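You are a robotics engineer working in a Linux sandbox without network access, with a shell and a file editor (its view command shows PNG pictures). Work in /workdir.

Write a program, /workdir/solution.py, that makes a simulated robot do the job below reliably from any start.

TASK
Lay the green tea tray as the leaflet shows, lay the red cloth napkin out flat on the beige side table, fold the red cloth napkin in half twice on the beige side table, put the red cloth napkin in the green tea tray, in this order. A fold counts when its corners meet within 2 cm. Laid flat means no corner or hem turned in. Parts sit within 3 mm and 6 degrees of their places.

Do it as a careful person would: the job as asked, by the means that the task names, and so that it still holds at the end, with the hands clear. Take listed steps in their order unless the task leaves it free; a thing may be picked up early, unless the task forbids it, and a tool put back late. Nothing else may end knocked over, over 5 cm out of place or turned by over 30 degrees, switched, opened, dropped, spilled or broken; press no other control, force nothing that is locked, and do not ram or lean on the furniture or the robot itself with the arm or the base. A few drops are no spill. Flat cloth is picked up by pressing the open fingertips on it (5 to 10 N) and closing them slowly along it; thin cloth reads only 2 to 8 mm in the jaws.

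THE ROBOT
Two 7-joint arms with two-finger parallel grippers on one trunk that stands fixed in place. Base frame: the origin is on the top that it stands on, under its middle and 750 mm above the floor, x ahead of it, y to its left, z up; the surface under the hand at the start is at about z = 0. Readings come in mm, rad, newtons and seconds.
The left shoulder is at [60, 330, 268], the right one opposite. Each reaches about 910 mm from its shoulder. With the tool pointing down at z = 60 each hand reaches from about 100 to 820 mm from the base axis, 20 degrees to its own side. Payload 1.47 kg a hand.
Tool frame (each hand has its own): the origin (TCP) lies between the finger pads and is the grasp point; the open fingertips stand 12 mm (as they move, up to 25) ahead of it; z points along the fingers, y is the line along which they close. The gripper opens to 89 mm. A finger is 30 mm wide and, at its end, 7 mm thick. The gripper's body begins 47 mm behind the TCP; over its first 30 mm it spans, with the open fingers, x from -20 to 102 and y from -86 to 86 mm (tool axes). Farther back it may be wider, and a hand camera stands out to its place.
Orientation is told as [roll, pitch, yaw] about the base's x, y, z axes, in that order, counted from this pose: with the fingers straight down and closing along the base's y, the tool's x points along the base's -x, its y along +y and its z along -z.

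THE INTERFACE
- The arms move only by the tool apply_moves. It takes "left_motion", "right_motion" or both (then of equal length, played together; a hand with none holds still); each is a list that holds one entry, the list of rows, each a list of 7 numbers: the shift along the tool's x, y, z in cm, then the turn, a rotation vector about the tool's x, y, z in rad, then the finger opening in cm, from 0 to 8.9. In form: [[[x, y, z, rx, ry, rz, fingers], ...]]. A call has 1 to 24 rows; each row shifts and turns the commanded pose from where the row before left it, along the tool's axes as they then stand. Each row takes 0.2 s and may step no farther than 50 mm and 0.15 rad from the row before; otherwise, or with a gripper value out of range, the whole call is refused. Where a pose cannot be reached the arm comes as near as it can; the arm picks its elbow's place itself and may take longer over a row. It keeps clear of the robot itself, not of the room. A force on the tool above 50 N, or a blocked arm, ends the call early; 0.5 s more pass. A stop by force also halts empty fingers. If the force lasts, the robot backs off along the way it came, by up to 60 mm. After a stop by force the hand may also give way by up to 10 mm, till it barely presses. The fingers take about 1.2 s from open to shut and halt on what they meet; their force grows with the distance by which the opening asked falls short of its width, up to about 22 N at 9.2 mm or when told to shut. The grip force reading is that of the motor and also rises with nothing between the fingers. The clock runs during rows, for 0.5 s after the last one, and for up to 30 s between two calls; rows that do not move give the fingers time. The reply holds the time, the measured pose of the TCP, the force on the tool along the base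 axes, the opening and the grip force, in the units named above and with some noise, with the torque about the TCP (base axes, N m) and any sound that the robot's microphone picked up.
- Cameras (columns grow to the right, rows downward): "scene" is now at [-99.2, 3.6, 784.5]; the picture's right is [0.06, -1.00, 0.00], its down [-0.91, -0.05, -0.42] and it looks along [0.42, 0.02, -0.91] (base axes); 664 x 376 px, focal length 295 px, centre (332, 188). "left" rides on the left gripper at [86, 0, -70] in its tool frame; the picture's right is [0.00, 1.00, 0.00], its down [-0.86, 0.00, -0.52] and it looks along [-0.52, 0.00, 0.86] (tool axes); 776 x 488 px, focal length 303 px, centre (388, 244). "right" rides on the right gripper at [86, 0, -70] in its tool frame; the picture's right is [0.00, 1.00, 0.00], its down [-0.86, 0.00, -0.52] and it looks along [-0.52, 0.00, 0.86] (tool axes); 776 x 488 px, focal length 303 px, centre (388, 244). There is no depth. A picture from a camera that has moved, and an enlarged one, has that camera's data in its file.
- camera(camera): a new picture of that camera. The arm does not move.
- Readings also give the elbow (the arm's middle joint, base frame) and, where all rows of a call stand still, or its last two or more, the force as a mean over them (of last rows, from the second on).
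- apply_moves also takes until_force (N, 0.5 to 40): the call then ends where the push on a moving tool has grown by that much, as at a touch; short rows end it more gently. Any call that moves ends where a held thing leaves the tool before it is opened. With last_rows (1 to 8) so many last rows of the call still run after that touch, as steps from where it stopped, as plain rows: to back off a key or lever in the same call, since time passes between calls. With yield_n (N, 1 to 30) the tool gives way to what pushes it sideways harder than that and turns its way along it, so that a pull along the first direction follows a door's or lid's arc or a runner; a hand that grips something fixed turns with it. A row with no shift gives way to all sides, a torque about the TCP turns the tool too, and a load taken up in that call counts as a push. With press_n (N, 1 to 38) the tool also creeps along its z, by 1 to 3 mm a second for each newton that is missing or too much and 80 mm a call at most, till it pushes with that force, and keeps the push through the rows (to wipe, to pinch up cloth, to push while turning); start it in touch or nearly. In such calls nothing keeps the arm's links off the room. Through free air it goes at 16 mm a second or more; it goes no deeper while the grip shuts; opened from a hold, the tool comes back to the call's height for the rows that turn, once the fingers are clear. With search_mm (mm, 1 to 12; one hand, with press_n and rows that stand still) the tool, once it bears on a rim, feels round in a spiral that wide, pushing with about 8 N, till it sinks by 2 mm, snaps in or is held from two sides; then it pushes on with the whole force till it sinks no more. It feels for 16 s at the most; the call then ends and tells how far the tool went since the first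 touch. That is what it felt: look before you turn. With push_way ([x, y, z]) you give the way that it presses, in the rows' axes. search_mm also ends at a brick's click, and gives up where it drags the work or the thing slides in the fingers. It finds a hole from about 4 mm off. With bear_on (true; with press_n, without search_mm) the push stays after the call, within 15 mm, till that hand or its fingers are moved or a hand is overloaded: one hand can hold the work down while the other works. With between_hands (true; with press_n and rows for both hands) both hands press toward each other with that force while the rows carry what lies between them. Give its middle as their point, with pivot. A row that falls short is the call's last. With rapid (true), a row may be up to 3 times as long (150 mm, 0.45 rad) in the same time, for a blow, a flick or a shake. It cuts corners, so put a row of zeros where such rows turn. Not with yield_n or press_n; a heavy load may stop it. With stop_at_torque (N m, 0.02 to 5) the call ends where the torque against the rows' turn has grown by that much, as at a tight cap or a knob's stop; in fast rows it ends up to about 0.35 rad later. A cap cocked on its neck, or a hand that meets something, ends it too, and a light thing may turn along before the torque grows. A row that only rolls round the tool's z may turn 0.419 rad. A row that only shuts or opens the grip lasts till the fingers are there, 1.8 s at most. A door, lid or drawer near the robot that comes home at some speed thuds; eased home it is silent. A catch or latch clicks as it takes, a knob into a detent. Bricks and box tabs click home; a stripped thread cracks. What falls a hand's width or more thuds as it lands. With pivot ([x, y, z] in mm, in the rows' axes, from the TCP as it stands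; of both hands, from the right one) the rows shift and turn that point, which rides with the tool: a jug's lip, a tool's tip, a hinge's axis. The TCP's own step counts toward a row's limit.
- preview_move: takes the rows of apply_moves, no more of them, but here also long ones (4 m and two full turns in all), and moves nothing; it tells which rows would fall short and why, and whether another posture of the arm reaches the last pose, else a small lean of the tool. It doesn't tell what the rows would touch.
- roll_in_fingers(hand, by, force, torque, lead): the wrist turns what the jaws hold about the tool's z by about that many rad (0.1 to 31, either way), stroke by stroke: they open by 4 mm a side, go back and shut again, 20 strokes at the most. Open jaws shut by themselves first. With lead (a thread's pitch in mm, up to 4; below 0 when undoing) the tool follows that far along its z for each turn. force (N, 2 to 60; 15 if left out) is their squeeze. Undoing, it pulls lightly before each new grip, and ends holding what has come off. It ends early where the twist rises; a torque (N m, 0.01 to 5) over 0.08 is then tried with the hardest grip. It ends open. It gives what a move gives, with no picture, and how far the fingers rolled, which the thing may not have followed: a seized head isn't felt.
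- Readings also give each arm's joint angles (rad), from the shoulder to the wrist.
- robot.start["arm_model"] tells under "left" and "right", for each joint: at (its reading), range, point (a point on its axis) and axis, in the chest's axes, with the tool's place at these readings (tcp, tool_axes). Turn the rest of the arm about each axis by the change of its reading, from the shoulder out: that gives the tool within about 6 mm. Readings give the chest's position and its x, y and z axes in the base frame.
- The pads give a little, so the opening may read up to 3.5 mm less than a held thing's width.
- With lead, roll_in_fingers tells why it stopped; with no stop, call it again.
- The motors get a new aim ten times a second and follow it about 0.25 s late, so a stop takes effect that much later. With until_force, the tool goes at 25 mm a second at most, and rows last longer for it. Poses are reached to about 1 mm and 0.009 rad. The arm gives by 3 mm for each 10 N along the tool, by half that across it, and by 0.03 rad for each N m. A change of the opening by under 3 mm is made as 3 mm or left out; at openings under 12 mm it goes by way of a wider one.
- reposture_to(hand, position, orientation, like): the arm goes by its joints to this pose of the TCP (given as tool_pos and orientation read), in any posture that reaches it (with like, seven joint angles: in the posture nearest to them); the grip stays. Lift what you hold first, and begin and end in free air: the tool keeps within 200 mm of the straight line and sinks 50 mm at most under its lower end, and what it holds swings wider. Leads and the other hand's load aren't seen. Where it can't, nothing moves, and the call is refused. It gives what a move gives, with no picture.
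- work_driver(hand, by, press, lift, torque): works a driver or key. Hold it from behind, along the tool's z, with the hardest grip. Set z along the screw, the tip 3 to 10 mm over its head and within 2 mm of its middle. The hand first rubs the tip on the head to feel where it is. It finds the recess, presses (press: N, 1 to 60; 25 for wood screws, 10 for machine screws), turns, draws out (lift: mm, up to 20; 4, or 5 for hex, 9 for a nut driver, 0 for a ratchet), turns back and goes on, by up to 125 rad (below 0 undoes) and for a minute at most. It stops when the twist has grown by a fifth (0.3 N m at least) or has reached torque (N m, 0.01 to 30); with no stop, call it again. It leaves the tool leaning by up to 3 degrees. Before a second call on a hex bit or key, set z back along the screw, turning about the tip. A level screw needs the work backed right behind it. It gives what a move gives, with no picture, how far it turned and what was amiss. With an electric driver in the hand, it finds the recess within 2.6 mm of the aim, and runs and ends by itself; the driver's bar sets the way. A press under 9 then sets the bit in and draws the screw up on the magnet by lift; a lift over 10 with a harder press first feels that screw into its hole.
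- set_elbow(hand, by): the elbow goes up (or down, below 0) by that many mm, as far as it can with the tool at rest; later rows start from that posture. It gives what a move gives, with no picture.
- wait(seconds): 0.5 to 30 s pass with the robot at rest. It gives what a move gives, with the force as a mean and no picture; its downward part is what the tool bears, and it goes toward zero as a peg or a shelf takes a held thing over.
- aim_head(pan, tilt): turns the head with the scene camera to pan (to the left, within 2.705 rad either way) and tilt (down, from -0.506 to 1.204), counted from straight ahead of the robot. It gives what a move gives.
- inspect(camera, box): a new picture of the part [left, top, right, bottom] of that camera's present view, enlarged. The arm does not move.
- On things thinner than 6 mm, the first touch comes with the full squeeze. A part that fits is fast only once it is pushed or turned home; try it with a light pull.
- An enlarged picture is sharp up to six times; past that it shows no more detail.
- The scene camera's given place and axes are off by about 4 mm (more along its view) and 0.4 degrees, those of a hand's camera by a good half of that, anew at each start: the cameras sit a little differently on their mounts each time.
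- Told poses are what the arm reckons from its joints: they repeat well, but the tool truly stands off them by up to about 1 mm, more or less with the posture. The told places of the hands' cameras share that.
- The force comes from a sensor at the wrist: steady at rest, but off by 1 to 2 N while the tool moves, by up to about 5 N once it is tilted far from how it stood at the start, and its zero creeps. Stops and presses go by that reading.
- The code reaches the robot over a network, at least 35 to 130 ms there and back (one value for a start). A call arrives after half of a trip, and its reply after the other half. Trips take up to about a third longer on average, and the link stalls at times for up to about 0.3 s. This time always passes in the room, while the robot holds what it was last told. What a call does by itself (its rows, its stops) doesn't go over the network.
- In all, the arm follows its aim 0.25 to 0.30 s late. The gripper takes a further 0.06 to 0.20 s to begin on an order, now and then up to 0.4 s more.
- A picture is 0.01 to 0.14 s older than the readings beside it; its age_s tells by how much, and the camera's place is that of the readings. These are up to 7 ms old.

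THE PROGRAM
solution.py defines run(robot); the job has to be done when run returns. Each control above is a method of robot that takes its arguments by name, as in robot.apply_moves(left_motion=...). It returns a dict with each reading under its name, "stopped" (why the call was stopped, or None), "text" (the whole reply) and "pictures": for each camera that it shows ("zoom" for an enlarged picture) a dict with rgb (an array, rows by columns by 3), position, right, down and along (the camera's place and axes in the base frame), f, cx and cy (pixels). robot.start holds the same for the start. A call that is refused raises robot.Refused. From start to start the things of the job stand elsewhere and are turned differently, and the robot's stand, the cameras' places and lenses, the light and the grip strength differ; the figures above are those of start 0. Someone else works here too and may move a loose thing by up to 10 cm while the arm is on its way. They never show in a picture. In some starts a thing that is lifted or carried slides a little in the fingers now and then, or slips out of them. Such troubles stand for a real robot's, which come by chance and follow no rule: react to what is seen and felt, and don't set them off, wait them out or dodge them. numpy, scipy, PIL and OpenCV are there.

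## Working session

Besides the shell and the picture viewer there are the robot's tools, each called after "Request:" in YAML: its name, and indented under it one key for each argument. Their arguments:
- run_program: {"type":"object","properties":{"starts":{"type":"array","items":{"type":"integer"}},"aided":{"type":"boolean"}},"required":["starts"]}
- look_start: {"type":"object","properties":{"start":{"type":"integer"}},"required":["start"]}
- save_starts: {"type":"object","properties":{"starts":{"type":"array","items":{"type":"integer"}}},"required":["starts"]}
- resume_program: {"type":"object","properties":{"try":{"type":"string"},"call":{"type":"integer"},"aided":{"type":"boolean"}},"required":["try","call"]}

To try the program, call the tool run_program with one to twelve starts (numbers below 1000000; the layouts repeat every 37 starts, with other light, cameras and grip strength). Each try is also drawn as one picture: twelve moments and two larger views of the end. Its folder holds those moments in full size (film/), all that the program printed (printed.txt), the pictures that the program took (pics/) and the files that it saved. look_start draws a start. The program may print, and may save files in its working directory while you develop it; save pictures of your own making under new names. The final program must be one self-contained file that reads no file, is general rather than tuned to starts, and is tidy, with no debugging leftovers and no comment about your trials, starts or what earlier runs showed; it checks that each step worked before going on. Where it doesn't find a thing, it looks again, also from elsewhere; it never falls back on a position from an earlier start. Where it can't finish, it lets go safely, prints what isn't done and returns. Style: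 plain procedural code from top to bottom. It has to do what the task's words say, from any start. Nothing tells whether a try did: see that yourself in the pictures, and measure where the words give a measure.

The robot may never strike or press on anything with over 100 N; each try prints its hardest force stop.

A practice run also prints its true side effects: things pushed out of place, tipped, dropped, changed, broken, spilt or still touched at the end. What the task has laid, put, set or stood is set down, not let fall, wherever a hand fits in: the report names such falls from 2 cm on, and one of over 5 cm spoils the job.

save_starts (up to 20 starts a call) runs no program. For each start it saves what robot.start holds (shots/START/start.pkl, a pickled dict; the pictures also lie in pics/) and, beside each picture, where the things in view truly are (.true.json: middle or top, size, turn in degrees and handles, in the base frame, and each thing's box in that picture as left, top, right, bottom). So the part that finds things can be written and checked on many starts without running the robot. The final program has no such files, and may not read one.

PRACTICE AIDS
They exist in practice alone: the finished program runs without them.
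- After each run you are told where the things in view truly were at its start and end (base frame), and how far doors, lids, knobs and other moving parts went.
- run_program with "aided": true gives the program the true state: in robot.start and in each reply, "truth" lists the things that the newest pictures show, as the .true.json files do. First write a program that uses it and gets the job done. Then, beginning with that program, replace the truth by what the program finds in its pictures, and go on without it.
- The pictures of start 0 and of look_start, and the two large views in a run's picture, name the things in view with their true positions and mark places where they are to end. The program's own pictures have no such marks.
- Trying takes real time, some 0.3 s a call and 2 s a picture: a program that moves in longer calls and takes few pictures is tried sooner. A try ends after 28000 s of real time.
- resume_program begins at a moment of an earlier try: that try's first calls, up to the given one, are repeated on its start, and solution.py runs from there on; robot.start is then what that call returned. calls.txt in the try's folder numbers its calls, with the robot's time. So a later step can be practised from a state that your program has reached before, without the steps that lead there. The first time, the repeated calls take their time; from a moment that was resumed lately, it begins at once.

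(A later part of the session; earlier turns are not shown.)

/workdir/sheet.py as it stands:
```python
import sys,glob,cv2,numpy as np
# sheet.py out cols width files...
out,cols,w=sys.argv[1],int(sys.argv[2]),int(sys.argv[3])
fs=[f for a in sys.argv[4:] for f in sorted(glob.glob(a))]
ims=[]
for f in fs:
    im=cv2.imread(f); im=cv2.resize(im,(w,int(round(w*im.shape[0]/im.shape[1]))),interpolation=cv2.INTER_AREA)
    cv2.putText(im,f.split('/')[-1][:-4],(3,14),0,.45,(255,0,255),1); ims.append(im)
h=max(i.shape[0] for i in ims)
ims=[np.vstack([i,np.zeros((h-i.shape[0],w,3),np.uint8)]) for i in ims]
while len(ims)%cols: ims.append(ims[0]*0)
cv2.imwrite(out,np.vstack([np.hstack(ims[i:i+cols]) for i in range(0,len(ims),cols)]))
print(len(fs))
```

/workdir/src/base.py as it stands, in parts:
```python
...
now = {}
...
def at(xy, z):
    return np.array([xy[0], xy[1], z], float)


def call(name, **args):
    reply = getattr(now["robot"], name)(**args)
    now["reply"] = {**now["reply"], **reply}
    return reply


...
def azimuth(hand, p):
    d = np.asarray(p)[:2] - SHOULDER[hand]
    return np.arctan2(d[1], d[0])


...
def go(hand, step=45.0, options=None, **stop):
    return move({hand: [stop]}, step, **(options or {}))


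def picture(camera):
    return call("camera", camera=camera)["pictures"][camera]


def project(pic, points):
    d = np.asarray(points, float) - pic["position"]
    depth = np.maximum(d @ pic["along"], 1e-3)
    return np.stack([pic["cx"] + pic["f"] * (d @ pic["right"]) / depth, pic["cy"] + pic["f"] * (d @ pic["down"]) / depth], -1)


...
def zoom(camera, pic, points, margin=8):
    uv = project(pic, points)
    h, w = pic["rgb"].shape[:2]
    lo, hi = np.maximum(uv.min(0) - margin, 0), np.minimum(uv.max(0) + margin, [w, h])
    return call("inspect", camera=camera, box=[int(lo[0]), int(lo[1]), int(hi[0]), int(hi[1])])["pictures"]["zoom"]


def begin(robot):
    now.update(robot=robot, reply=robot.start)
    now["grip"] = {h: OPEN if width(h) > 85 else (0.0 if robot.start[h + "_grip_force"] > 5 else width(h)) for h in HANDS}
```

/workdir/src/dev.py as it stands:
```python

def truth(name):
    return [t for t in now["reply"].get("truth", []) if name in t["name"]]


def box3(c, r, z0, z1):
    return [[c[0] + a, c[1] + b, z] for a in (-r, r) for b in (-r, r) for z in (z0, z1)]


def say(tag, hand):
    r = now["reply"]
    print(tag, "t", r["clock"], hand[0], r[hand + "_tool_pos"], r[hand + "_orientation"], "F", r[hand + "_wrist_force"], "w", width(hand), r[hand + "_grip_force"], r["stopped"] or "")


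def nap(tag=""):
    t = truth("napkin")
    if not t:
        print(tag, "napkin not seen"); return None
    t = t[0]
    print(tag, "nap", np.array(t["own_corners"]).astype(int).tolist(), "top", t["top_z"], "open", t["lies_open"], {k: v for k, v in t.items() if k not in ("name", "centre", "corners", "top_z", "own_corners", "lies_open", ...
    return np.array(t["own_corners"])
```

Request:
run_program:
  starts: [1]
  aided: true

```text
start 1: the program ran to its end; ended at 32 s after 17 calls; force stops 0; side effects: cloth napkin is still touched; picture: runs/008_start1/film.png
truly, at the start (base frame, mm): wooden cup holder middle [440.0, 414.0, 8.0], turned 67.0 degrees; white tea beaker middle [633.0, 362.0, 38.0], turned -83.0 degrees; wooden cup holder middle [496.0, 270.0, 8.0], turned -118.0 degrees; white tea beaker middle [585.0, 268.0, 38.0], turned 5.0 degrees; brass sugar pot middle [442.0, 153.0, 24.0], turned -93.0 degrees; sugar pot lid middle [617.0, 171.0, 15.0], turned 130.0 degrees; red cloth napkin middle [264.0, 314.0, 25.0], its own corners [[317.0, 306.0, 1.0], [294.0, 205.0, 1.0], [325.0, 301.0, 43.0], [232.0, 416.0, 5.0]], 18% lying open; beige side table top [347.0, -104.0, 0.0], turned -90.0 degrees; tea tray top [372.0, -434.0, 4.0], turned -90.0 degrees; green tea tray middle [372.0, -434.0, 10.0], turned -90.0 degrees
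truly, at the end (base frame, mm): wooden cup holder middle [440.0, 414.0, 8.0], turned 67.0 degrees; white tea beaker middle [633.0, 362.0, 38.0], turned -83.0 degrees; wooden cup holder middle [496.0, 270.0, 8.0], turned -118.0 degrees; white tea beaker middle [585.0, 268.0, 38.0], turned 5.0 degrees; brass sugar pot middle [442.0, 153.0, 24.0], turned -93.0 degrees; sugar pot lid middle [617.0, 171.0, 15.0], turned 130.0 degrees; red cloth napkin middle [414.0, 12.0, 277.0], its own corners [[457.0, -58.0, 210.0], [422.0, -14.0, 442.0], [367.0, -36.0, 191.0], [390.0, 87.0, 91.0]], 16% lying open; beige side table top [347.0, -104.0, 0.0], turned -90.0 degrees; tea tray top [372.0, -434.0, 4.0], turned -90.0 degrees; green tea tray middle [372.0, -434.0, 10.0], turned -90.0 degrees; tea tray leaflet middle [651.0, -487.0, 133.0], turned -90.0 degrees
start nap [[317, 306, 1], [294, 205, 1], [325, 301, 43], [232, 416, 5]] top 69.0 open 0.18 {}
[288.16203458 226.21127436] 3.4101720841086736
touch t 12.6 l [289.2, 225.7, 27.6] [-0.004, 0.005, -2.871] F [0.1, -0.1, 1.0] w 36.0 0.1 stopped in row 5 (left hand): the force on the tool changed by as much as was asked; the commanded pose now lies on the row's line, as far along as the tool got
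press t 13.8 l [289.5, 225.5, 27.0] [-0.007, 0.009, -2.871] F [-0.9, 0.4, 9.1] w 36.4 1.2 
shut t 23.8 l [289.9, 225.7, 27.2] [0.003, 0.0, -2.875] F [-0.4, -1.0, 5.5] w 2.0 28.3 

lift t 25.3 l [286.8, 226.2, 77.7] [0.002, 0.0, -2.875] F [0.3, 0.0, -0.4] w 2.0 28.1 
lift nap [[318, 298, 1], [310, 212, 41], [311, 288, 51], [240, 405, 15]] top 63.0 open 0.18 {}
lift t 28.6 l [288.3, 226.1, 479.7] [0.002, 0.0, -2.873] F [-0.1, 0.2, -0.4] w 2.0 27.8 
lift t 30.9 l [400.9, -1.6, 479.4] [-0.002, -0.002, -2.875] F [0.4, 0.0, -0.5] w 2.0 27.8 
hang nap [[453, -62, 210], [422, -14, 442], [370, -36, 191], [391, 76, 89]] top 465.0 open 0.15 {}
97.51981830596924
```

```bash
cd /workdir; cat > last.sh <<'E'
#!/bin/bash
# last.sh cols width [from] : contact sheet of the newest run's pictures
d=${D:-$(ls -dt runs/* | head -1)}
f=$(ls $d/pics/*.png | awk -F/ -v a=${3:-1} -v b=${4:-99999} '{n=$NF+0; if(n>=a && n<=b) print}' | grep -E "${G:-.}")
python3 sheet.py v/a.png $1 $2 $f
E
chmod +x last.sh; ./last.sh 3 560
```

```text
5
```

View /workdir/v/a.png

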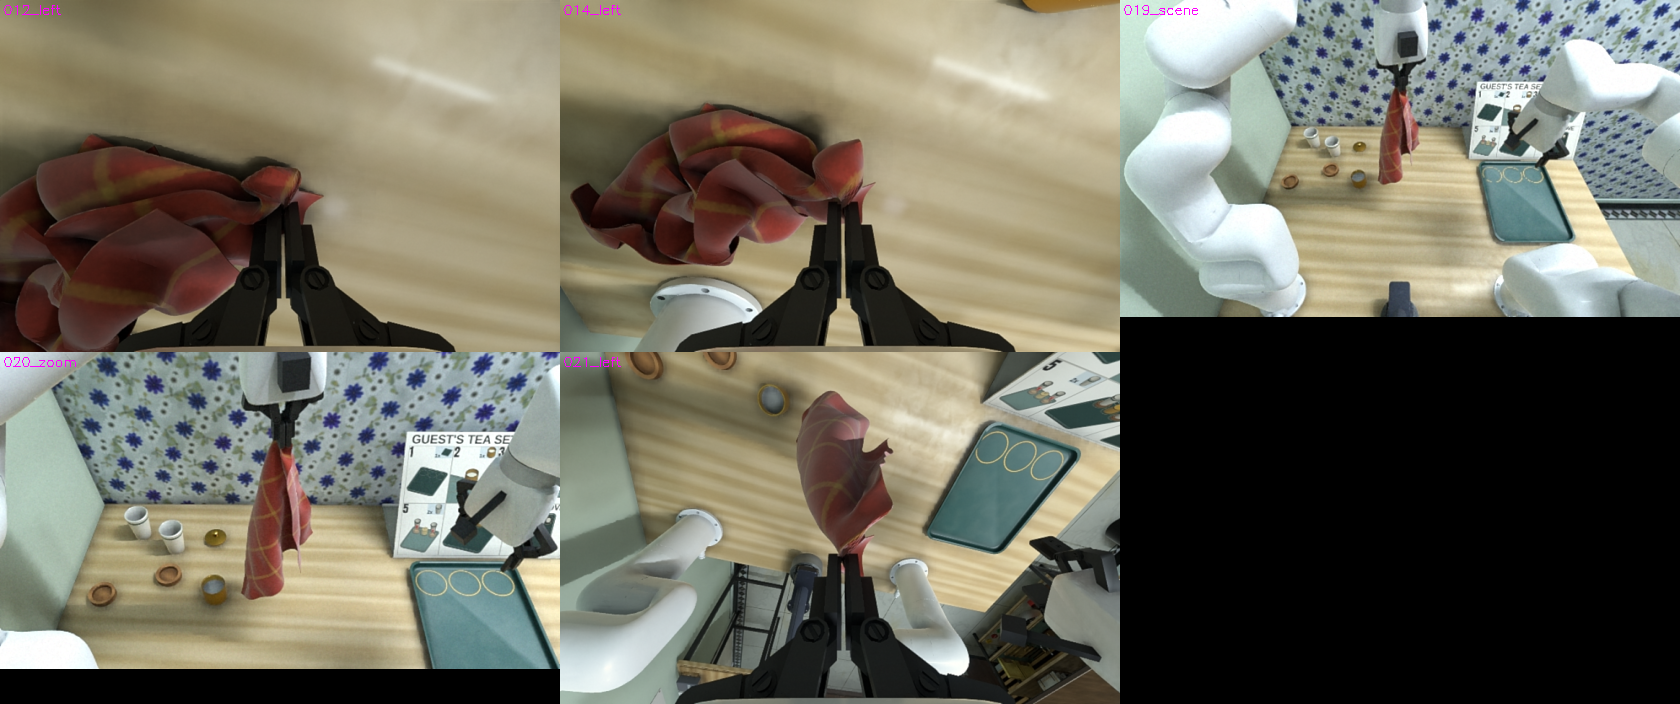

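```bash
cd /workdir; cat runs/008_start1/calls.txt | tr '\n' ';'; cat >> src/dev.py <<'E'

def keep(name, pic, **more):
    import pickle
    pickle.dump(dict(pic=pic, truth=now["reply"].get("truth"), reply={k: v for k, v in now["reply"].items() if k != "pictures"}, **more), open(name + ".pkl", "wb"))
    return pic

E
cat > exp.py <<'E'

def run(robot):
    begin(robot)
    t0=time.time()
    print('wall',time.strftime('%H:%M:%S'))
    tray=truth('tea tray')[0]['top']
    ring=np.array([tray[0]+105,tray[1]])
    az=azimuth('right',ring)
    go('right',p=[ring[0]-120,ring[1],300],yaw=az-0.7)
    go('left',p=[430,tray[1]+700,330],yaw=azimuth('left',[430,tray[1]+700])-0.5)
    keep('survey0',picture('left'))
    go('left',p=[330,tray[1]+580,330],yaw=azimuth('left',[330,tray[1]+580])-1.3)
    p=keep('survey1',picture('left'))
    n=truth('napkin')[0]
    keep('napkin',zoom('left',p,box3(n['centre'],120,0,40)))
    for i,(dy,z,yaw) in enumerate([(0,170,-0.5),(0,110,-1.5)]):
        go('right',p=at(ring-[30,dy],z),yaw=az+yaw)
        keep('ring%d'%i,picture('right'))
    call('aim_head',pan=0.0,tilt=1.0)
    keep('scene',picture('scene'))
    print(time.time()-t0,time.strftime('%H:%M:%S'))
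E
cat src/base.py src/dev.py exp.py > solution.py
```

```text
1 2.3 s apply_moves;2 7.7 s apply_moves;3 8.5 s apply_moves;4 9.8 s apply_moves;5 11.1 s apply_moves;6 12.6 s apply_moves;7 13.8 s apply_moves;8 23.8 s apply_moves;9 23.9 s camera;10 25.3 s apply_moves;11 25.6 s camera;12 28.6 s apply_moves;13 30.9 s apply_moves;14 32.1 s aim_head;15 32.2 s camera;16 32.3 s inspect;17 32.4 s camera;
```

Request:
run_program:
  starts: [0,2,5,13,18,25]
  aided: true

```text
start 0: the program ran to its end; ended at 13 s after 12 calls; force stops 0; side effects: none; picture: runs/009_start0/film.png
truly, at the start (base frame, mm): wooden cup holder middle [410.0, 474.0, 8.0], turned -53.0 degrees; white tea beaker middle [313.0, 577.0, 38.0], turned 169.0 degrees; wooden cup holder middle [354.0, 331.0, 8.0], turned -83.0 degrees; white tea beaker middle [631.0, 466.0, 38.0], turned -82.0 degrees; brass sugar pot middle [573.0, 350.0, 24.0], turned 81.0 degrees; sugar pot lid middle [471.0, 323.0, 15.0], turned 143.0 degrees; beige side table top [297.0, 46.0, 0.0], turned -90.0 degrees; tea tray top [322.0, -284.0, 4.0], turned -90.0 degrees
truly, at the end (base frame, mm): wooden cup holder middle [410.0, 474.0, 8.0], turned -53.0 degrees; white tea beaker middle [313.0, 577.0, 38.0], turned 169.0 degrees; wooden cup holder middle [354.0, 331.0, 8.0], turned -83.0 degrees; white tea beaker middle [631.0, 466.0, 38.0], turned -82.0 degrees; brass sugar pot middle [573.0, 350.0, 24.0], turned 81.0 degrees; sugar pot lid middle [471.0, 323.0, 15.0], turned 143.0 degrees; red cloth napkin middle [221.0, 466.0, 23.0], its own corners [[254.0, 462.0, 1.0], [258.0, 352.0, 1.0], [282.0, 480.0, 38.0], [148.0, 592.0, 8.0]], 19% lying open; beige side table top [297.0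, 46.0, 0.0], turned -90.0 degrees; tea tray top [322.0, -284.0, 4.0], turned -90.0 degrees; green tea tray middle [322.0, -284.0, 10.0], turned -90.0 degrees; tea tray leaflet middle [591.0, -339.0, 133.0], turned -90.0 degrees
wall 21:05:20
24.682940006256104 21:05:45

start 2: the program ran to its end; ended at 20 s after 13 calls; force stops 0; side effects: none; picture: runs/009_start2/film.png
truly, at the start (base frame, mm): wooden cup holder middle [394.0, 416.0, 8.0], turned -95.0 degrees; white tea beaker middle [663.0, 183.0, 38.0], turned -81.0 degrees; wooden cup holder middle [434.0, 253.0, 8.0], turned -144.0 degrees; white tea beaker middle [650.0, 344.0, 38.0], turned 70.0 degrees; brass sugar pot middle [401.0, 145.0, 24.0], turned -94.0 degrees; sugar pot lid middle [567.0, 171.0, 15.0], turned -111.0 degrees; red cloth napkin middle [244.0, 211.0, 25.0], its own corners [[282.0, 228.0, 1.0], [317.0, 132.0, 1.0], [291.0, 229.0, 40.0], [139.0, 255.0, 2.0]], 19% lying open; beige side table top [347.0, -104.0, 0.0], turned -90.0 degrees; tea tray top [372.0, -434.0, 4.0], turned -90.0 degrees; green tea tray middle [372.0, -434.0, 10.0], turned -90.0 degrees
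truly, at the end (base frame, mm): wooden cup holder middle [394.0, 416.0, 8.0], turned -95.0 degrees; white tea beaker middle [663.0, 183.0, 38.0], turned -81.0 degrees; wooden cup holder middle [434.0, 253.0, 8.0], turned -144.0 degrees; white tea beaker middle [650.0, 344.0, 38.0], turned 70.0 degrees; brass sugar pot middle [401.0, 145.0, 24.0], turned -94.0 degrees; sugar pot lid middle [567.0, 171.0, 15.0], turned -111.0 degrees; red cloth napkin middle [244.0, 211.0, 25.0], its own corners [[282.0, 228.0, 1.0], [317.0, 132.0, 1.0], [291.0, 229.0, 40.0], [139.0, 255.0, 2.0]], 19% lying open; beige side table top [347.0, -104.0, 0.0], turned -90.0 degrees; tea tray top [372.0, -434.0, 4.0], turned -90.0 degrees; green tea tray middle [372.0, -434.0, 10.0], turned -90.0 degrees; tea tray leaflet middle [649.0, -489.0, 133.0], turned -91.0 degrees
wall 21:05:19
34.29206967353821 21:05:53

start 5: the program ran to its end; ended at 12 s after 12 calls; force stops 0; side effects: none; picture: runs/009_start5/film.png
truly, at the start (base frame, mm): wooden cup holder middle [368.0, 461.0, 8.0], turned -168.0 degrees; white tea beaker middle [344.0, 622.0, 38.0], turned 100.0 degrees; wooden cup holder middle [595.0, 529.0, 8.0], turned -87.0 degrees; white tea beaker middle [590.0, 386.0, 38.0], turned -176.0 degrees; brass sugar pot middle [481.0, 357.0, 24.0], turned 114.0 degrees; sugar pot lid middle [442.0, 624.0, 15.0], turned -121.0 degrees; red cloth napkin middle [231.0, 514.0, 22.0], its own corners [[271.0, 500.0, 1.0], [269.0, 408.0, 1.0], [287.0, 414.0, 9.0], [232.0, 612.0, 1.0]], 20% lying open; beige side table top [297.0, 96.0, 0.0], turned -90.0 degrees; tea tray top [322.0, -234.0, 4.0], turned -90.0 degrees; green tea tray middle [322.0,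 -234.0, 10.0], turned -90.0 degrees
truly, at the end (base frame, mm): wooden cup holder middle [368.0, 461.0, 8.0], turned -168.0 degrees; white tea beaker middle [344.0, 622.0, 38.0], turned 100.0 degrees; wooden cup holder middle [595.0, 529.0, 8.0], turned -87.0 degrees; white tea beaker middle [590.0, 386.0, 38.0], turned -176.0 degrees; brass sugar pot middle [481.0, 357.0, 24.0], turned 114.0 degrees; sugar pot lid middle [442.0, 624.0, 15.0], turned -121.0 degrees; red cloth napkin middle [231.0, 514.0, 22.0], its own corners [[271.0, 500.0, 1.0], [269.0, 408.0, 1.0], [287.0, 414.0, 9.0], [232.0, 612.0, 1.0]], 20% lying open; beige side table top [297.0, 96.0, 0.0], turned -90.0 degrees; tea tray top [322.0, -234.0, 4.0], turned -90.0 degrees; green tea tray middle [322.0, -234.0, 10.0], turned -90.0 degrees; tea tray leaflet middle [596.0, -271.0, 133.0], turned -91.0 degrees
wall 21:05:20
24.734991788864136 21:05:45

start 13: the program ran to its end; ended at 15 s after 12 calls; force stops 0; side effects: none; picture: runs/009_start13/film.png
truly, at the start (base frame, mm): wooden cup holder middle [445.0, 648.0, 8.0], turned 29.0 degrees; white tea beaker middle [555.0, 598.0, 38.0], turned -60.0 degrees; wooden cup holder middle [410.0, 535.0, 8.0], turned -122.0 degrees; white tea beaker middle [619.0, 478.0, 38.0], turned 129.0 degrees; brass sugar pot middle [420.0, 396.0, 24.0], turned 174.0 degrees; sugar pot lid middle [530.0, 380.0, 15.0], turned -112.0 degrees; red cloth napkin middle [258.0, 512.0, 21.0], its own corners [[274.0, 493.0, 3.0], [232.0, 396.0, 1.0], [274.0, 421.0, 1.0], [284.0, 634.0, 1.0]], 23% lying open; beige side table top [347.0, 146.0, 0.0], turned -90.0 degrees; tea tray top [372.0, -184.0, 4.0], turned -90.0 degrees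; green tea tray middle [372.0, -184.0, 10.0], turned -90.0 degrees; tea tray leaflet middle [650.0, -206.0, 133.0], turned -90.0 degrees
truly, at the end (base frame, mm): wooden cup holder middle [445.0, 648.0, 8.0], turned 29.0 degrees; white tea beaker middle [555.0, 598.0, 38.0], turned -60.0 degrees; wooden cup holder middle [410.0, 535.0, 8.0], turned -122.0 degrees; white tea beaker middle [619.0, 478.0, 38.0], turned 129.0 degrees; brass sugar pot middle [420.0, 396.0, 24.0], turned 174.0 degrees; sugar pot lid middle [530.0, 380.0, 15.0], turned -112.0 degrees; red cloth napkin middle [258.0, 512.0, 21.0], its own corners [[274.0, 493.0, 3.0], [232.0, 396.0, 1.0], [274.0, 421.0, 1.0], [284.0, 634.0, 1.0]], 23% lying open; beige side table top [347.0, 146.0, 0.0], turned -90.0 degrees; tea tray top [372.0, -184.0, 4.0], turned -90.0 degrees; green tea tray middle [372.0, -184.0, 10.0], turned -90.0 degrees; tea tray leaflet middle [650.0, -206.0, 133.0], turned -90.0 degrees
wall 21:05:18
26.92532467842102 21:05:45

start 18: the program ran to its end; ended at 21 s after 13 calls; force stops 0; side effects: none; picture: runs/009_start18/film.png
truly, at the start (base frame, mm): wooden cup holder middle [543.0, 326.0, 8.0], turned 43.0 degrees; white tea beaker middle [672.0, 206.0, 38.0], turned -123.0 degrees; wooden cup holder middle [416.0, 259.0, 8.0], turned 177.0 degrees; white tea beaker middle [578.0, 235.0, 38.0], turned 78.0 degrees; brass sugar pot middle [447.0, 153.0, 24.0], turned 89.0 degrees; sugar pot lid middle [523.0, 149.0, 15.0], turned -86.0 degrees; red cloth napkin middle [254.0, 176.0, 28.0], its own corners [[291.0, 191.0, 1.0], [323.0, 84.0, 1.0], [316.0, 181.0, 64.0], [169.0, 246.0, 3.0]], 18% lying open; beige side table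 top [347.0, -104.0, 0.0], turned -90.0 degrees; tea tray top [372.0, -434.0, 4.0], turned -90.0 degrees; green tea tray middle [372.0, -434.0, 10.0], turned -90.0 degrees; tea tray leaflet middle [641.0, -489.0, 133.0], turned -90.0 degrees
truly, at the end (base frame, mm): wooden cup holder middle [543.0, 326.0, 8.0], turned 43.0 degrees; white tea beaker middle [672.0, 206.0, 38.0], turned -123.0 degrees; wooden cup holder middle [416.0, 259.0, 8.0], turned 177.0 degrees; white tea beaker middle [578.0, 235.0, 38.0], turned 78.0 degrees; brass sugar pot middle [447.0, 153.0, 24.0], turned 89.0 degrees; sugar pot lid middle [523.0, 149.0, 15.0], turned -86.0 degrees; red cloth napkin middle [254.0, 176.0, 28.0], its own corners [[291.0, 191.0, 1.0], [323.0, 84.0, 1.0], [316.0, 181.0, 64.0], [169.0, 246.0, 3.0]], 18% lying open; beige side table top [347.0, -104.0, 0.0], turned -90.0 degrees; tea tray top [372.0, -434.0, 4.0], turned -90.0 degrees; green tea tray middle [372.0, -434.0, 10.0], turned -90.0 degrees; tea tray leaflet middle [641.0, -489.0, 133.0], turned -90.0 degrees
wall 21:05:21
34.09670305252075 21:05:55

start 25: the program ran to its end; ended at 13 s after 12 calls; force stops 0; side effects: none; picture: runs/009_start25/film.png
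truly, at the start (base frame, mm): wooden cup holder middle [439.0, 572.0, 8.0], turned -37.0 degrees; white tea beaker middle [675.0, 319.0, 38.0], turned 99.0 degrees; wooden cup holder middle [430.0, 419.0, 8.0], turned -84.0 degrees; white tea beaker middle [531.0, 444.0, 38.0], turned -103.0 degrees; brass sugar pot middle [531.0, 259.0, 24.0], turned 164.0 degrees; sugar pot lid middle [583.0, 344.0, 15.0], turned 17.0 degrees; red cloth napkin middle [281.0, 413.0, 23.0], its own corners [[319.0, 421.0, 1.0], [316.0, 309.0, 1.0], [334.0, 397.0, 43.0], [195.0, 525.0, 28.0]], 20% lying open; beige side table top [347.0, 46.0, 0.0], turned -90.0 degrees; tea tray top [372.0, -284.0, 4.0], turned -90.0 degrees; green tea tray middle [372.0, -284.0, 10.0], turned -90.0 degrees
truly, at the end (base frame, mm): wooden cup holder middle [439.0, 572.0, 8.0], turned -37.0 degrees; white tea beaker middle [675.0, 319.0, 38.0], turned 99.0 degrees; wooden cup holder middle [430.0, 419.0, 8.0], turned -84.0 degrees; white tea beaker middle [531.0, 444.0, 38.0], turned -103.0 degrees; brass sugar pot middle [531.0, 259.0, 24.0], turned 164.0 degrees; sugar pot lid middle [583.0, 344.0, 15.0], turned 17.0 degrees; red cloth napkin middle [281.0, 413.0, 23.0], its own corners [[319.0, 421.0, 1.0], [316.0, 309.0, 1.0], [334.0, 397.0, 43.0], [195.0, 525.0, 28.0]], 20% lying open; beige side table top [347.0, 46.0, 0.0], turned -90.0 degrees; tea tray top [372.0, -284.0, 4.0], turned -90.0 degrees; green tea tray middle [372.0, -284.0, 10.0], turned -90.0 degrees; tea tray leaflet middle [641.0, -339.0, 133.0], turned -90.0 degrees
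wall 21:05:20
24.6919162273407 21:05:45
```

```bash
cd /workdir; ls runs/009_start0 ; python3 sheet.py v/a.png 3 560 "runs/009_*/pics/*zoom.png"
```

```text
calls.txt
film
film.png
napkin.pkl
pics
printed.txt
ring0.pkl
ring1.pkl
scene.pkl
solution.py
survey0.pkl
survey1.pkl
6
```

View /workdir/v/a.png

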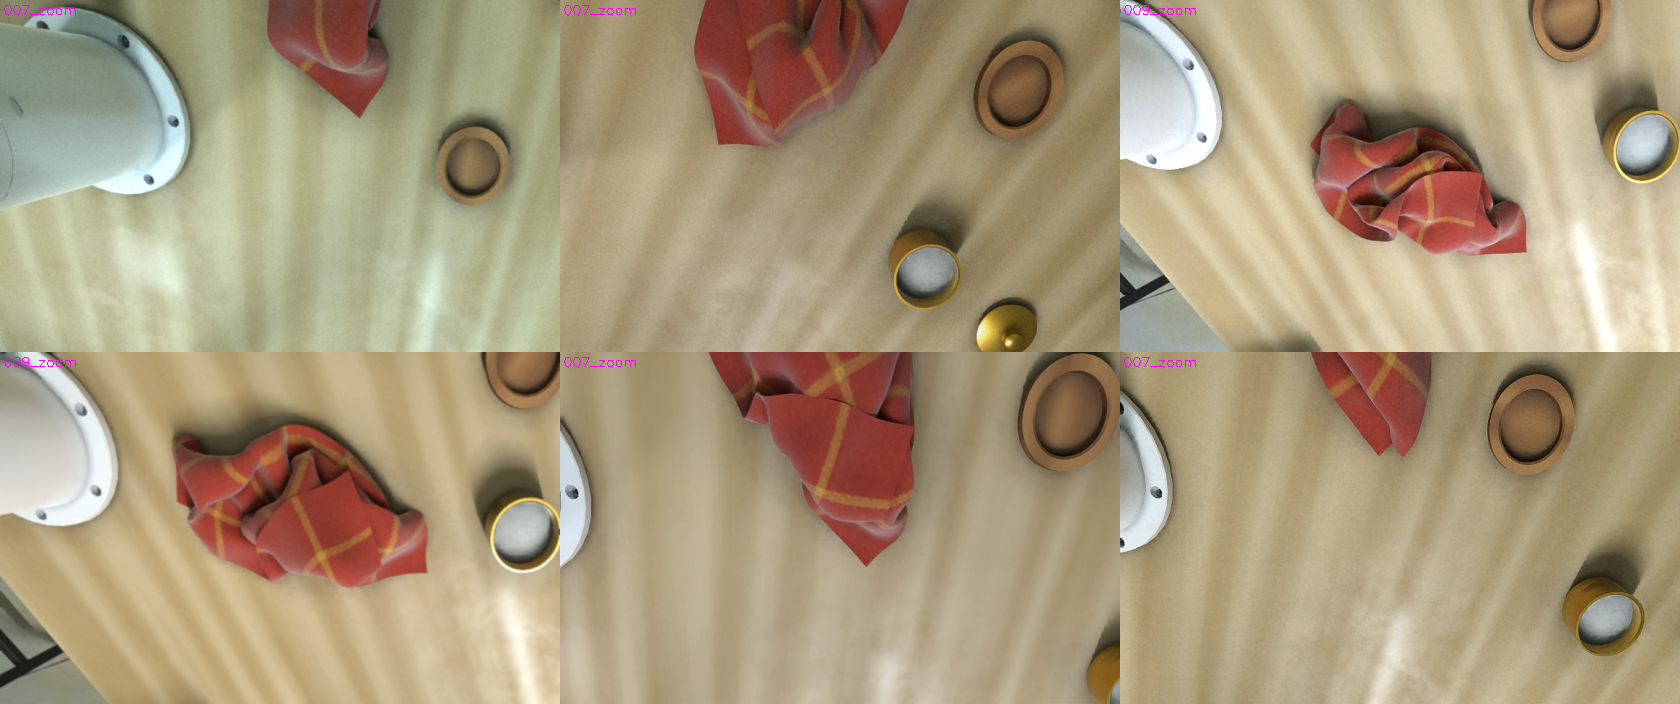

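```bash
cd /workdir
cat > util.py <<'E'
import json,cv2,numpy as np,pickle,glob
exec(open('/workdir/src/base.py').read())
np.set_printoptions(precision=2,suppress=True,linewidth=170)
def load(png):
    p=json.load(open(png[:-4]+'.json'))
    p={k:(np.array(v) if isinstance(v,list) else v) for k,v in p.items()}
    p['rgb']=cv2.imread(png)[:,:,::-1].copy(); return p
def rect(pic,c,z,half,res):
    g=np.arange(-half,half+1e-6,res)
    X,Y=np.meshgrid(c[0]-g,c[1]-g,indexing='ij')
    uv=project(pic,np.stack([X,Y,np.full_like(X,z)],-1)).astype('f')
    return cv2.remap(pic['rgb'],uv[...,0]-.5,uv[...,1]-.5,cv2.INTER_LINEAR)
def save(name,im): cv2.imwrite('/workdir/v/'+name+'.png',np.ascontiguousarray(im[:,:,::-1]) if im.ndim==3 else im)
def grid(ims,cols):
    ims=list(ims)
    h=max(i.shape[0] for i in ims);w=max(i.shape[1] for i in ims)
    ims=[np.pad(i if i.ndim==3 else np.dstack([i]*3),((0,h-i.shape[0]),(0,w-i.shape[1]),(0,0))) for i in ims]
    while len(ims)%cols: ims.append(ims[0]*0)
    return np.vstack([np.hstack(ims[i:i+cols]) for i in range(0,len(ims),cols)])
def circ(c,r,z,n=90):
    a=np.linspace(0,2*np.pi,n); return np.stack([c[0]+r*np.cos(a),c[1]+r*np.sin(a),np.full(n,z)],-1)
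def draw(im,pic,P,col=(255,0,255),k=1):
    uv=(project(pic,P)*k-.5)*16
    cv2.polylines(im,[uv.astype(np.int32)],False,col,1,cv2.LINE_AA,4)
E
cat > t1.py <<'E'
from util import *
d='runs/007_start1/pics/'
out=[]
for f,c,cs in [('006',(496,270),[(30,0),(30,15),(22.5,15),(21,5)]),('007',(585,268),[(20,0),(28,76),(25.5,76),(26.5,62),(26,57)]),('008',(442,153),[(27,0),(27,48),(24.5,48),(24.5,30)]),('009',(617,171),[(28,6),(28,9),(8,30),(8,14)])]:
    p=load(d+f+'_zoom.png'); im=p['rgb'].copy()
    for r,z in cs: draw(im,p,circ(c,r,z))
    out.append(im[:,130:650])
p=load(d+'002_right.png')
im=rect(p,(472,-434),4,130,.5)
for i in range(0,521,20):
    cv2.line(im,(i,0),(i,8 if i%100!=60 else 16),(255,0,0)); cv2.line(im,(0,i),(8 if i%100!=60 else 16,i),(255,0,0))
out.append(im)
save('a',grid(out,3))
E
python3 t1.py
```

```text
(no output)
```

View /workdir/v/a.png

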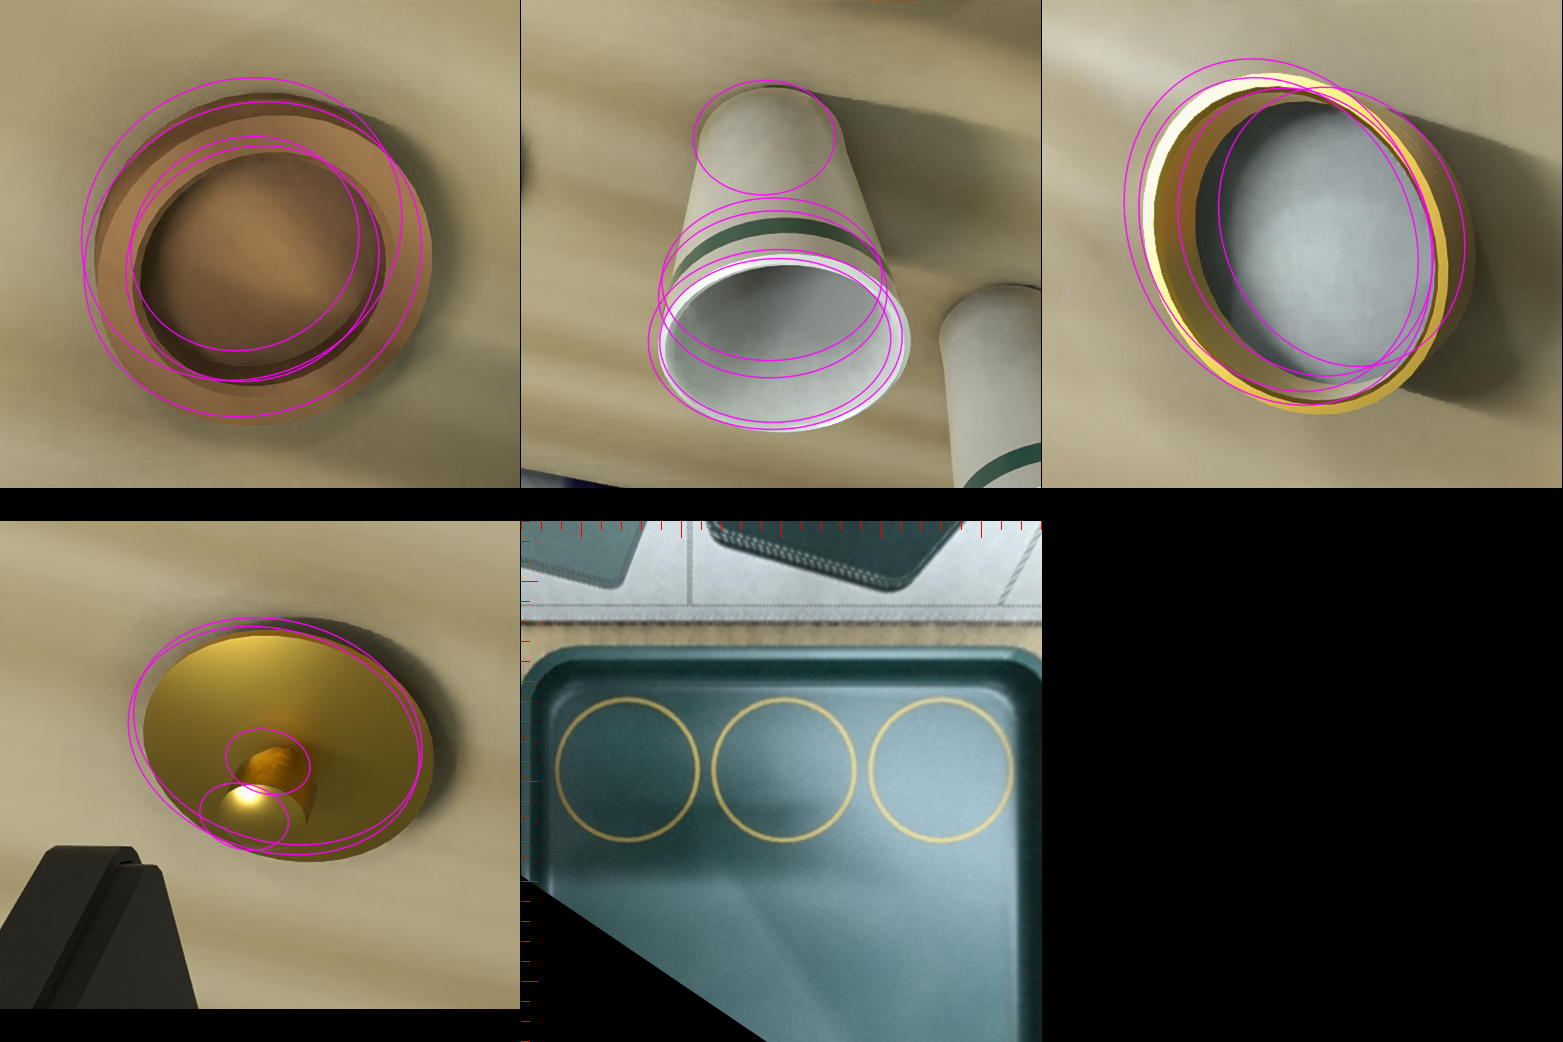

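```bash
cd /workdir; cat > src/see.py <<'E'

# ---------------------------------------------------------------- pictures

def tones(pic):
    """Brightness, redness and yellowness as logarithms, so that shade changes only the first."""
    if "tones" not in pic:
        r, g, b = np.moveaxis(np.log(cv2.GaussianBlur(pic["rgb"].astype(np.float32), (0, 0), 0.7) + 6.0), -1, 0)
        pic["tones"] = np.dstack([(r + g + b) / 3, r - g, g - b])
    return pic["tones"]


def sample(pic, points, image=None):
    """The picture's values at points in space, and whether each of them is in view."""
    image = tones(pic) if image is None else image
    uv = project(pic, points).astype(np.float32) - 0.5
    seen = (uv[..., 0] > 0) & (uv[..., 1] > 0) & (uv[..., 0] < image.shape[1] - 1) & (uv[..., 1] < image.shape[0] - 1)
    flat = uv if uv.ndim == 3 else uv.reshape(1, -1, 2)
    values = cv2.remap(image, flat[..., 0], flat[..., 1], cv2.INTER_LINEAR, borderMode=cv2.BORDER_REPLICATE)
    return values.reshape(uv.shape[:-1] + image.shape[2:]), seen


def mesh(lo, hi, cell, z):
    x, y = np.meshgrid(np.arange(lo[0], hi[0], cell), np.arange(lo[1], hi[1], cell), indexing="ij")
    return np.dstack([x, y, np.full_like(x, z)])


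def hoops(centre, radii, count=48, axes=np.eye(3)):
    """Points on circles round a centre, as an array of radii by angles by 3."""
    a = np.arange(count) * 2 * np.pi / count
    out = np.outer(np.cos(a), axes[:, 0]) + np.outer(np.sin(a), axes[:, 1])
    return np.asarray(centre, float) + np.asarray(radii, float)[:, None, None] * out


def roundness(pic, grid, cell, radius):
    """For each cell of a level grid, how well the picture's edges form a circle round it."""
    values, seen = sample(pic, grid)
    values = cv2.GaussianBlur(values * np.float32([1, 2.5, 1.5]), (0, 0), 0.7)
    slope = (cv2.Sobel(values, -1, 0, 1) + 1j * cv2.Sobel(values, -1, 1, 0)) / (8 * cell)
    field = (slope ** 2).sum(-1) / ((abs(slope) ** 2).sum(-1) + 0.02 ** 2) * seen
    n = int(radius / cell) + 3
    offset = (np.arange(-n, n + 1)[:, None] + 1j * np.arange(-n, n + 1)) * cell
    weight = np.exp(-0.5 * ((abs(offset) - radius) / cell) ** 2)
    kernel = weight / weight.sum() * np.exp(2j * np.angle(offset))
    return sum(cv2.filter2D(part(field).astype(np.float32), -1, part(kernel), borderType=cv2.BORDER_CONSTANT) for part in (np.real, np.imag))


def peaks(score, floor, reach):
    top = (score == ndimage.maximum_filter(score, reach)) & (score > floor)
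    return sorted(map(tuple, np.argwhere(top)), key=lambda i: -score[i])

E
cat > t2.py <<'E'
from util import *
exec(open('src/see.py').read())
RIM={'holder':(15,(30,22.5)),'beaker':(76,(27,)),'pot':(48,(26,)),'lid':(9,(28,))}
def data():
    for s in range(37):
        d=pickle.load(open(f'shots/{s}/start.pkl','rb'))
        yield f's{s}',d['pictures']['left'],json.load(open(f'shots/{s}/pics/000_left.true.json'))['things']
    for f in sorted(glob.glob('runs/009*/survey*.pkl')):
        d=pickle.load(open(f,'rb')); yield f,d['pic'],d['truth']
def kind(n): return n.split()[-1]
if __name__=='__main__':
  F={k:[] for k in RIM}; pat={k:[] for k in RIM}
  for name,pic,T in data():
    for t in T:
        k=kind(t['name'])
        if k in RIM and 'box' in t:
            z,rs=RIM[k]; c=np.array(t['centre'][:2])
            if not sample(pic,hoops(at(c,z),[32]))[1].all(): continue
            g=mesh(c-60,c+60,1.5,z)
            sc=np.mean([roundness(pic,g,1.5,r) for r in rs],0)
            i=np.unravel_index(np.argmax(sc[34:46,34:46]),(12,12)); i=(i[0]+34,i[1]+34)
            ref=np.median(sample(pic,hoops(at(c,0),[45,55,65]))[0].reshape(-1,3),0)
            f=[sc[i],*(g[i][:2]-c),*ref]
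            for rr in ([4,8,12],[18,20],[26]):
                f+=list(np.median(sample(pic,hoops(g[i],rr))[0].reshape(-1,3),0)-ref)
            F[k].append(f); pat[k].append(rect(pic,g[i],z,40,1))
  for k in F:
    print(k,len(F[k]));print(np.percentile(F[k],[0,5,50,95,100],axis=0))
  save('a',grid([p for k in pat for p in pat[k][:44]],22))
E
python3 t2.py
```

```text
holder 73
[[ 0.7  -9.   -6.    4.58 -0.03  0.15 -0.63  0.17  0.09 -1.1   0.16  0.05 -1.14  0.15  0.08]
 [ 0.78 -4.5  -3.    4.67  0.02  0.18 -0.59  0.17  0.1  -0.97  0.17  0.06 -0.4   0.16  0.1 ]
 [ 0.83  0.    0.    4.89  0.08  0.27 -0.39  0.19  0.12 -0.78  0.2   0.11 -0.27  0.18  0.12]
 [ 0.88  3.    3.    5.07  0.15  0.33 -0.3   0.2   0.15 -0.66  0.23  0.19 -0.21  0.19  0.15]
 [ 0.89  6.    6.    5.17  0.18  0.35 -0.03  0.21  0.15 -0.41  0.25  0.25  0.04  0.24  0.26]]
beaker 71
[[ 0.14 -9.   -9.    4.06 -0.02  0.14 -1.44 -0.15 -0.27 -1.25 -0.15 -0.27 -0.38 -0.15 -0.25]
 [ 0.65 -4.5  -3.75  4.64  0.01  0.18 -0.76 -0.12 -0.26 -0.5  -0.12 -0.26 -0.01 -0.12 -0.23]
 [ 0.9   1.5   0.    4.87  0.07  0.27 -0.36 -0.11 -0.21 -0.17 -0.11 -0.2   0.17 -0.1  -0.2 ]
 [ 0.92  6.75  4.5   5.1   0.15  0.33 -0.   -0.09 -0.11  0.03 -0.09 -0.12  0.33 -0.09 -0.13]
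 [ 0.92  7.5   6.    5.21  0.16  0.35  0.04 -0.04 -0.06  0.09 -0.08 -0.05  0.43 -0.08 -0.09]]
pot 34
[[ 0.82 -6.   -6.    4.59 -0.01  0.16 -0.49 -0.15 -0.3  -0.82 -0.13 -0.28 -0.44 -0.05  0.11]
 [ 0.85 -3.52 -4.5   4.63  0.01  0.16 -0.46 -0.14 -0.29 -0.69 -0.12 -0.21 -0.39 -0.    0.14]
 [ 0.91  0.    0.    4.82  0.08  0.25  0.05 -0.13 -0.24 -0.42 -0.03 -0.09 -0.17  0.05  0.24]
 [ 0.93  4.5   3.52  5.06  0.13  0.33  0.22 -0.11 -0.17 -0.18  0.12  0.4   0.31  0.07  0.31]
 [ 0.94  7.5   4.5   5.17  0.17  0.36  0.5  -0.03 -0.08 -0.08  0.13  0.46  0.42  0.08  0.37]]
lid 36
[[ 0.28 -7.5  -6.    3.69 -0.    0.15 -0.94 -0.05 -0.06 -0.92 -0.03 -0.06 -1.03 -0.02 -0.04]
 [ 0.57 -6.38 -3.38  4.67  0.01  0.19 -0.91  0.09  0.55 -0.78  0.09  0.66 -0.81  0.07  0.39]
 [ 0.93 -1.5   0.    4.96  0.08  0.25 -0.6   0.12  0.73 -0.56  0.11  0.7  -0.56  0.09  0.53]
 [ 0.96  3.38  4.5   5.16  0.14  0.33 -0.31  0.15  0.8  -0.25  0.12  0.76 -0.38  0.11  0.6 ]
 [ 0.97  7.5   6.    5.28  0.17  0.34 -0.05  0.17  0.9  -0.05  0.12  0.77 -0.03  0.13  0.65]]
```

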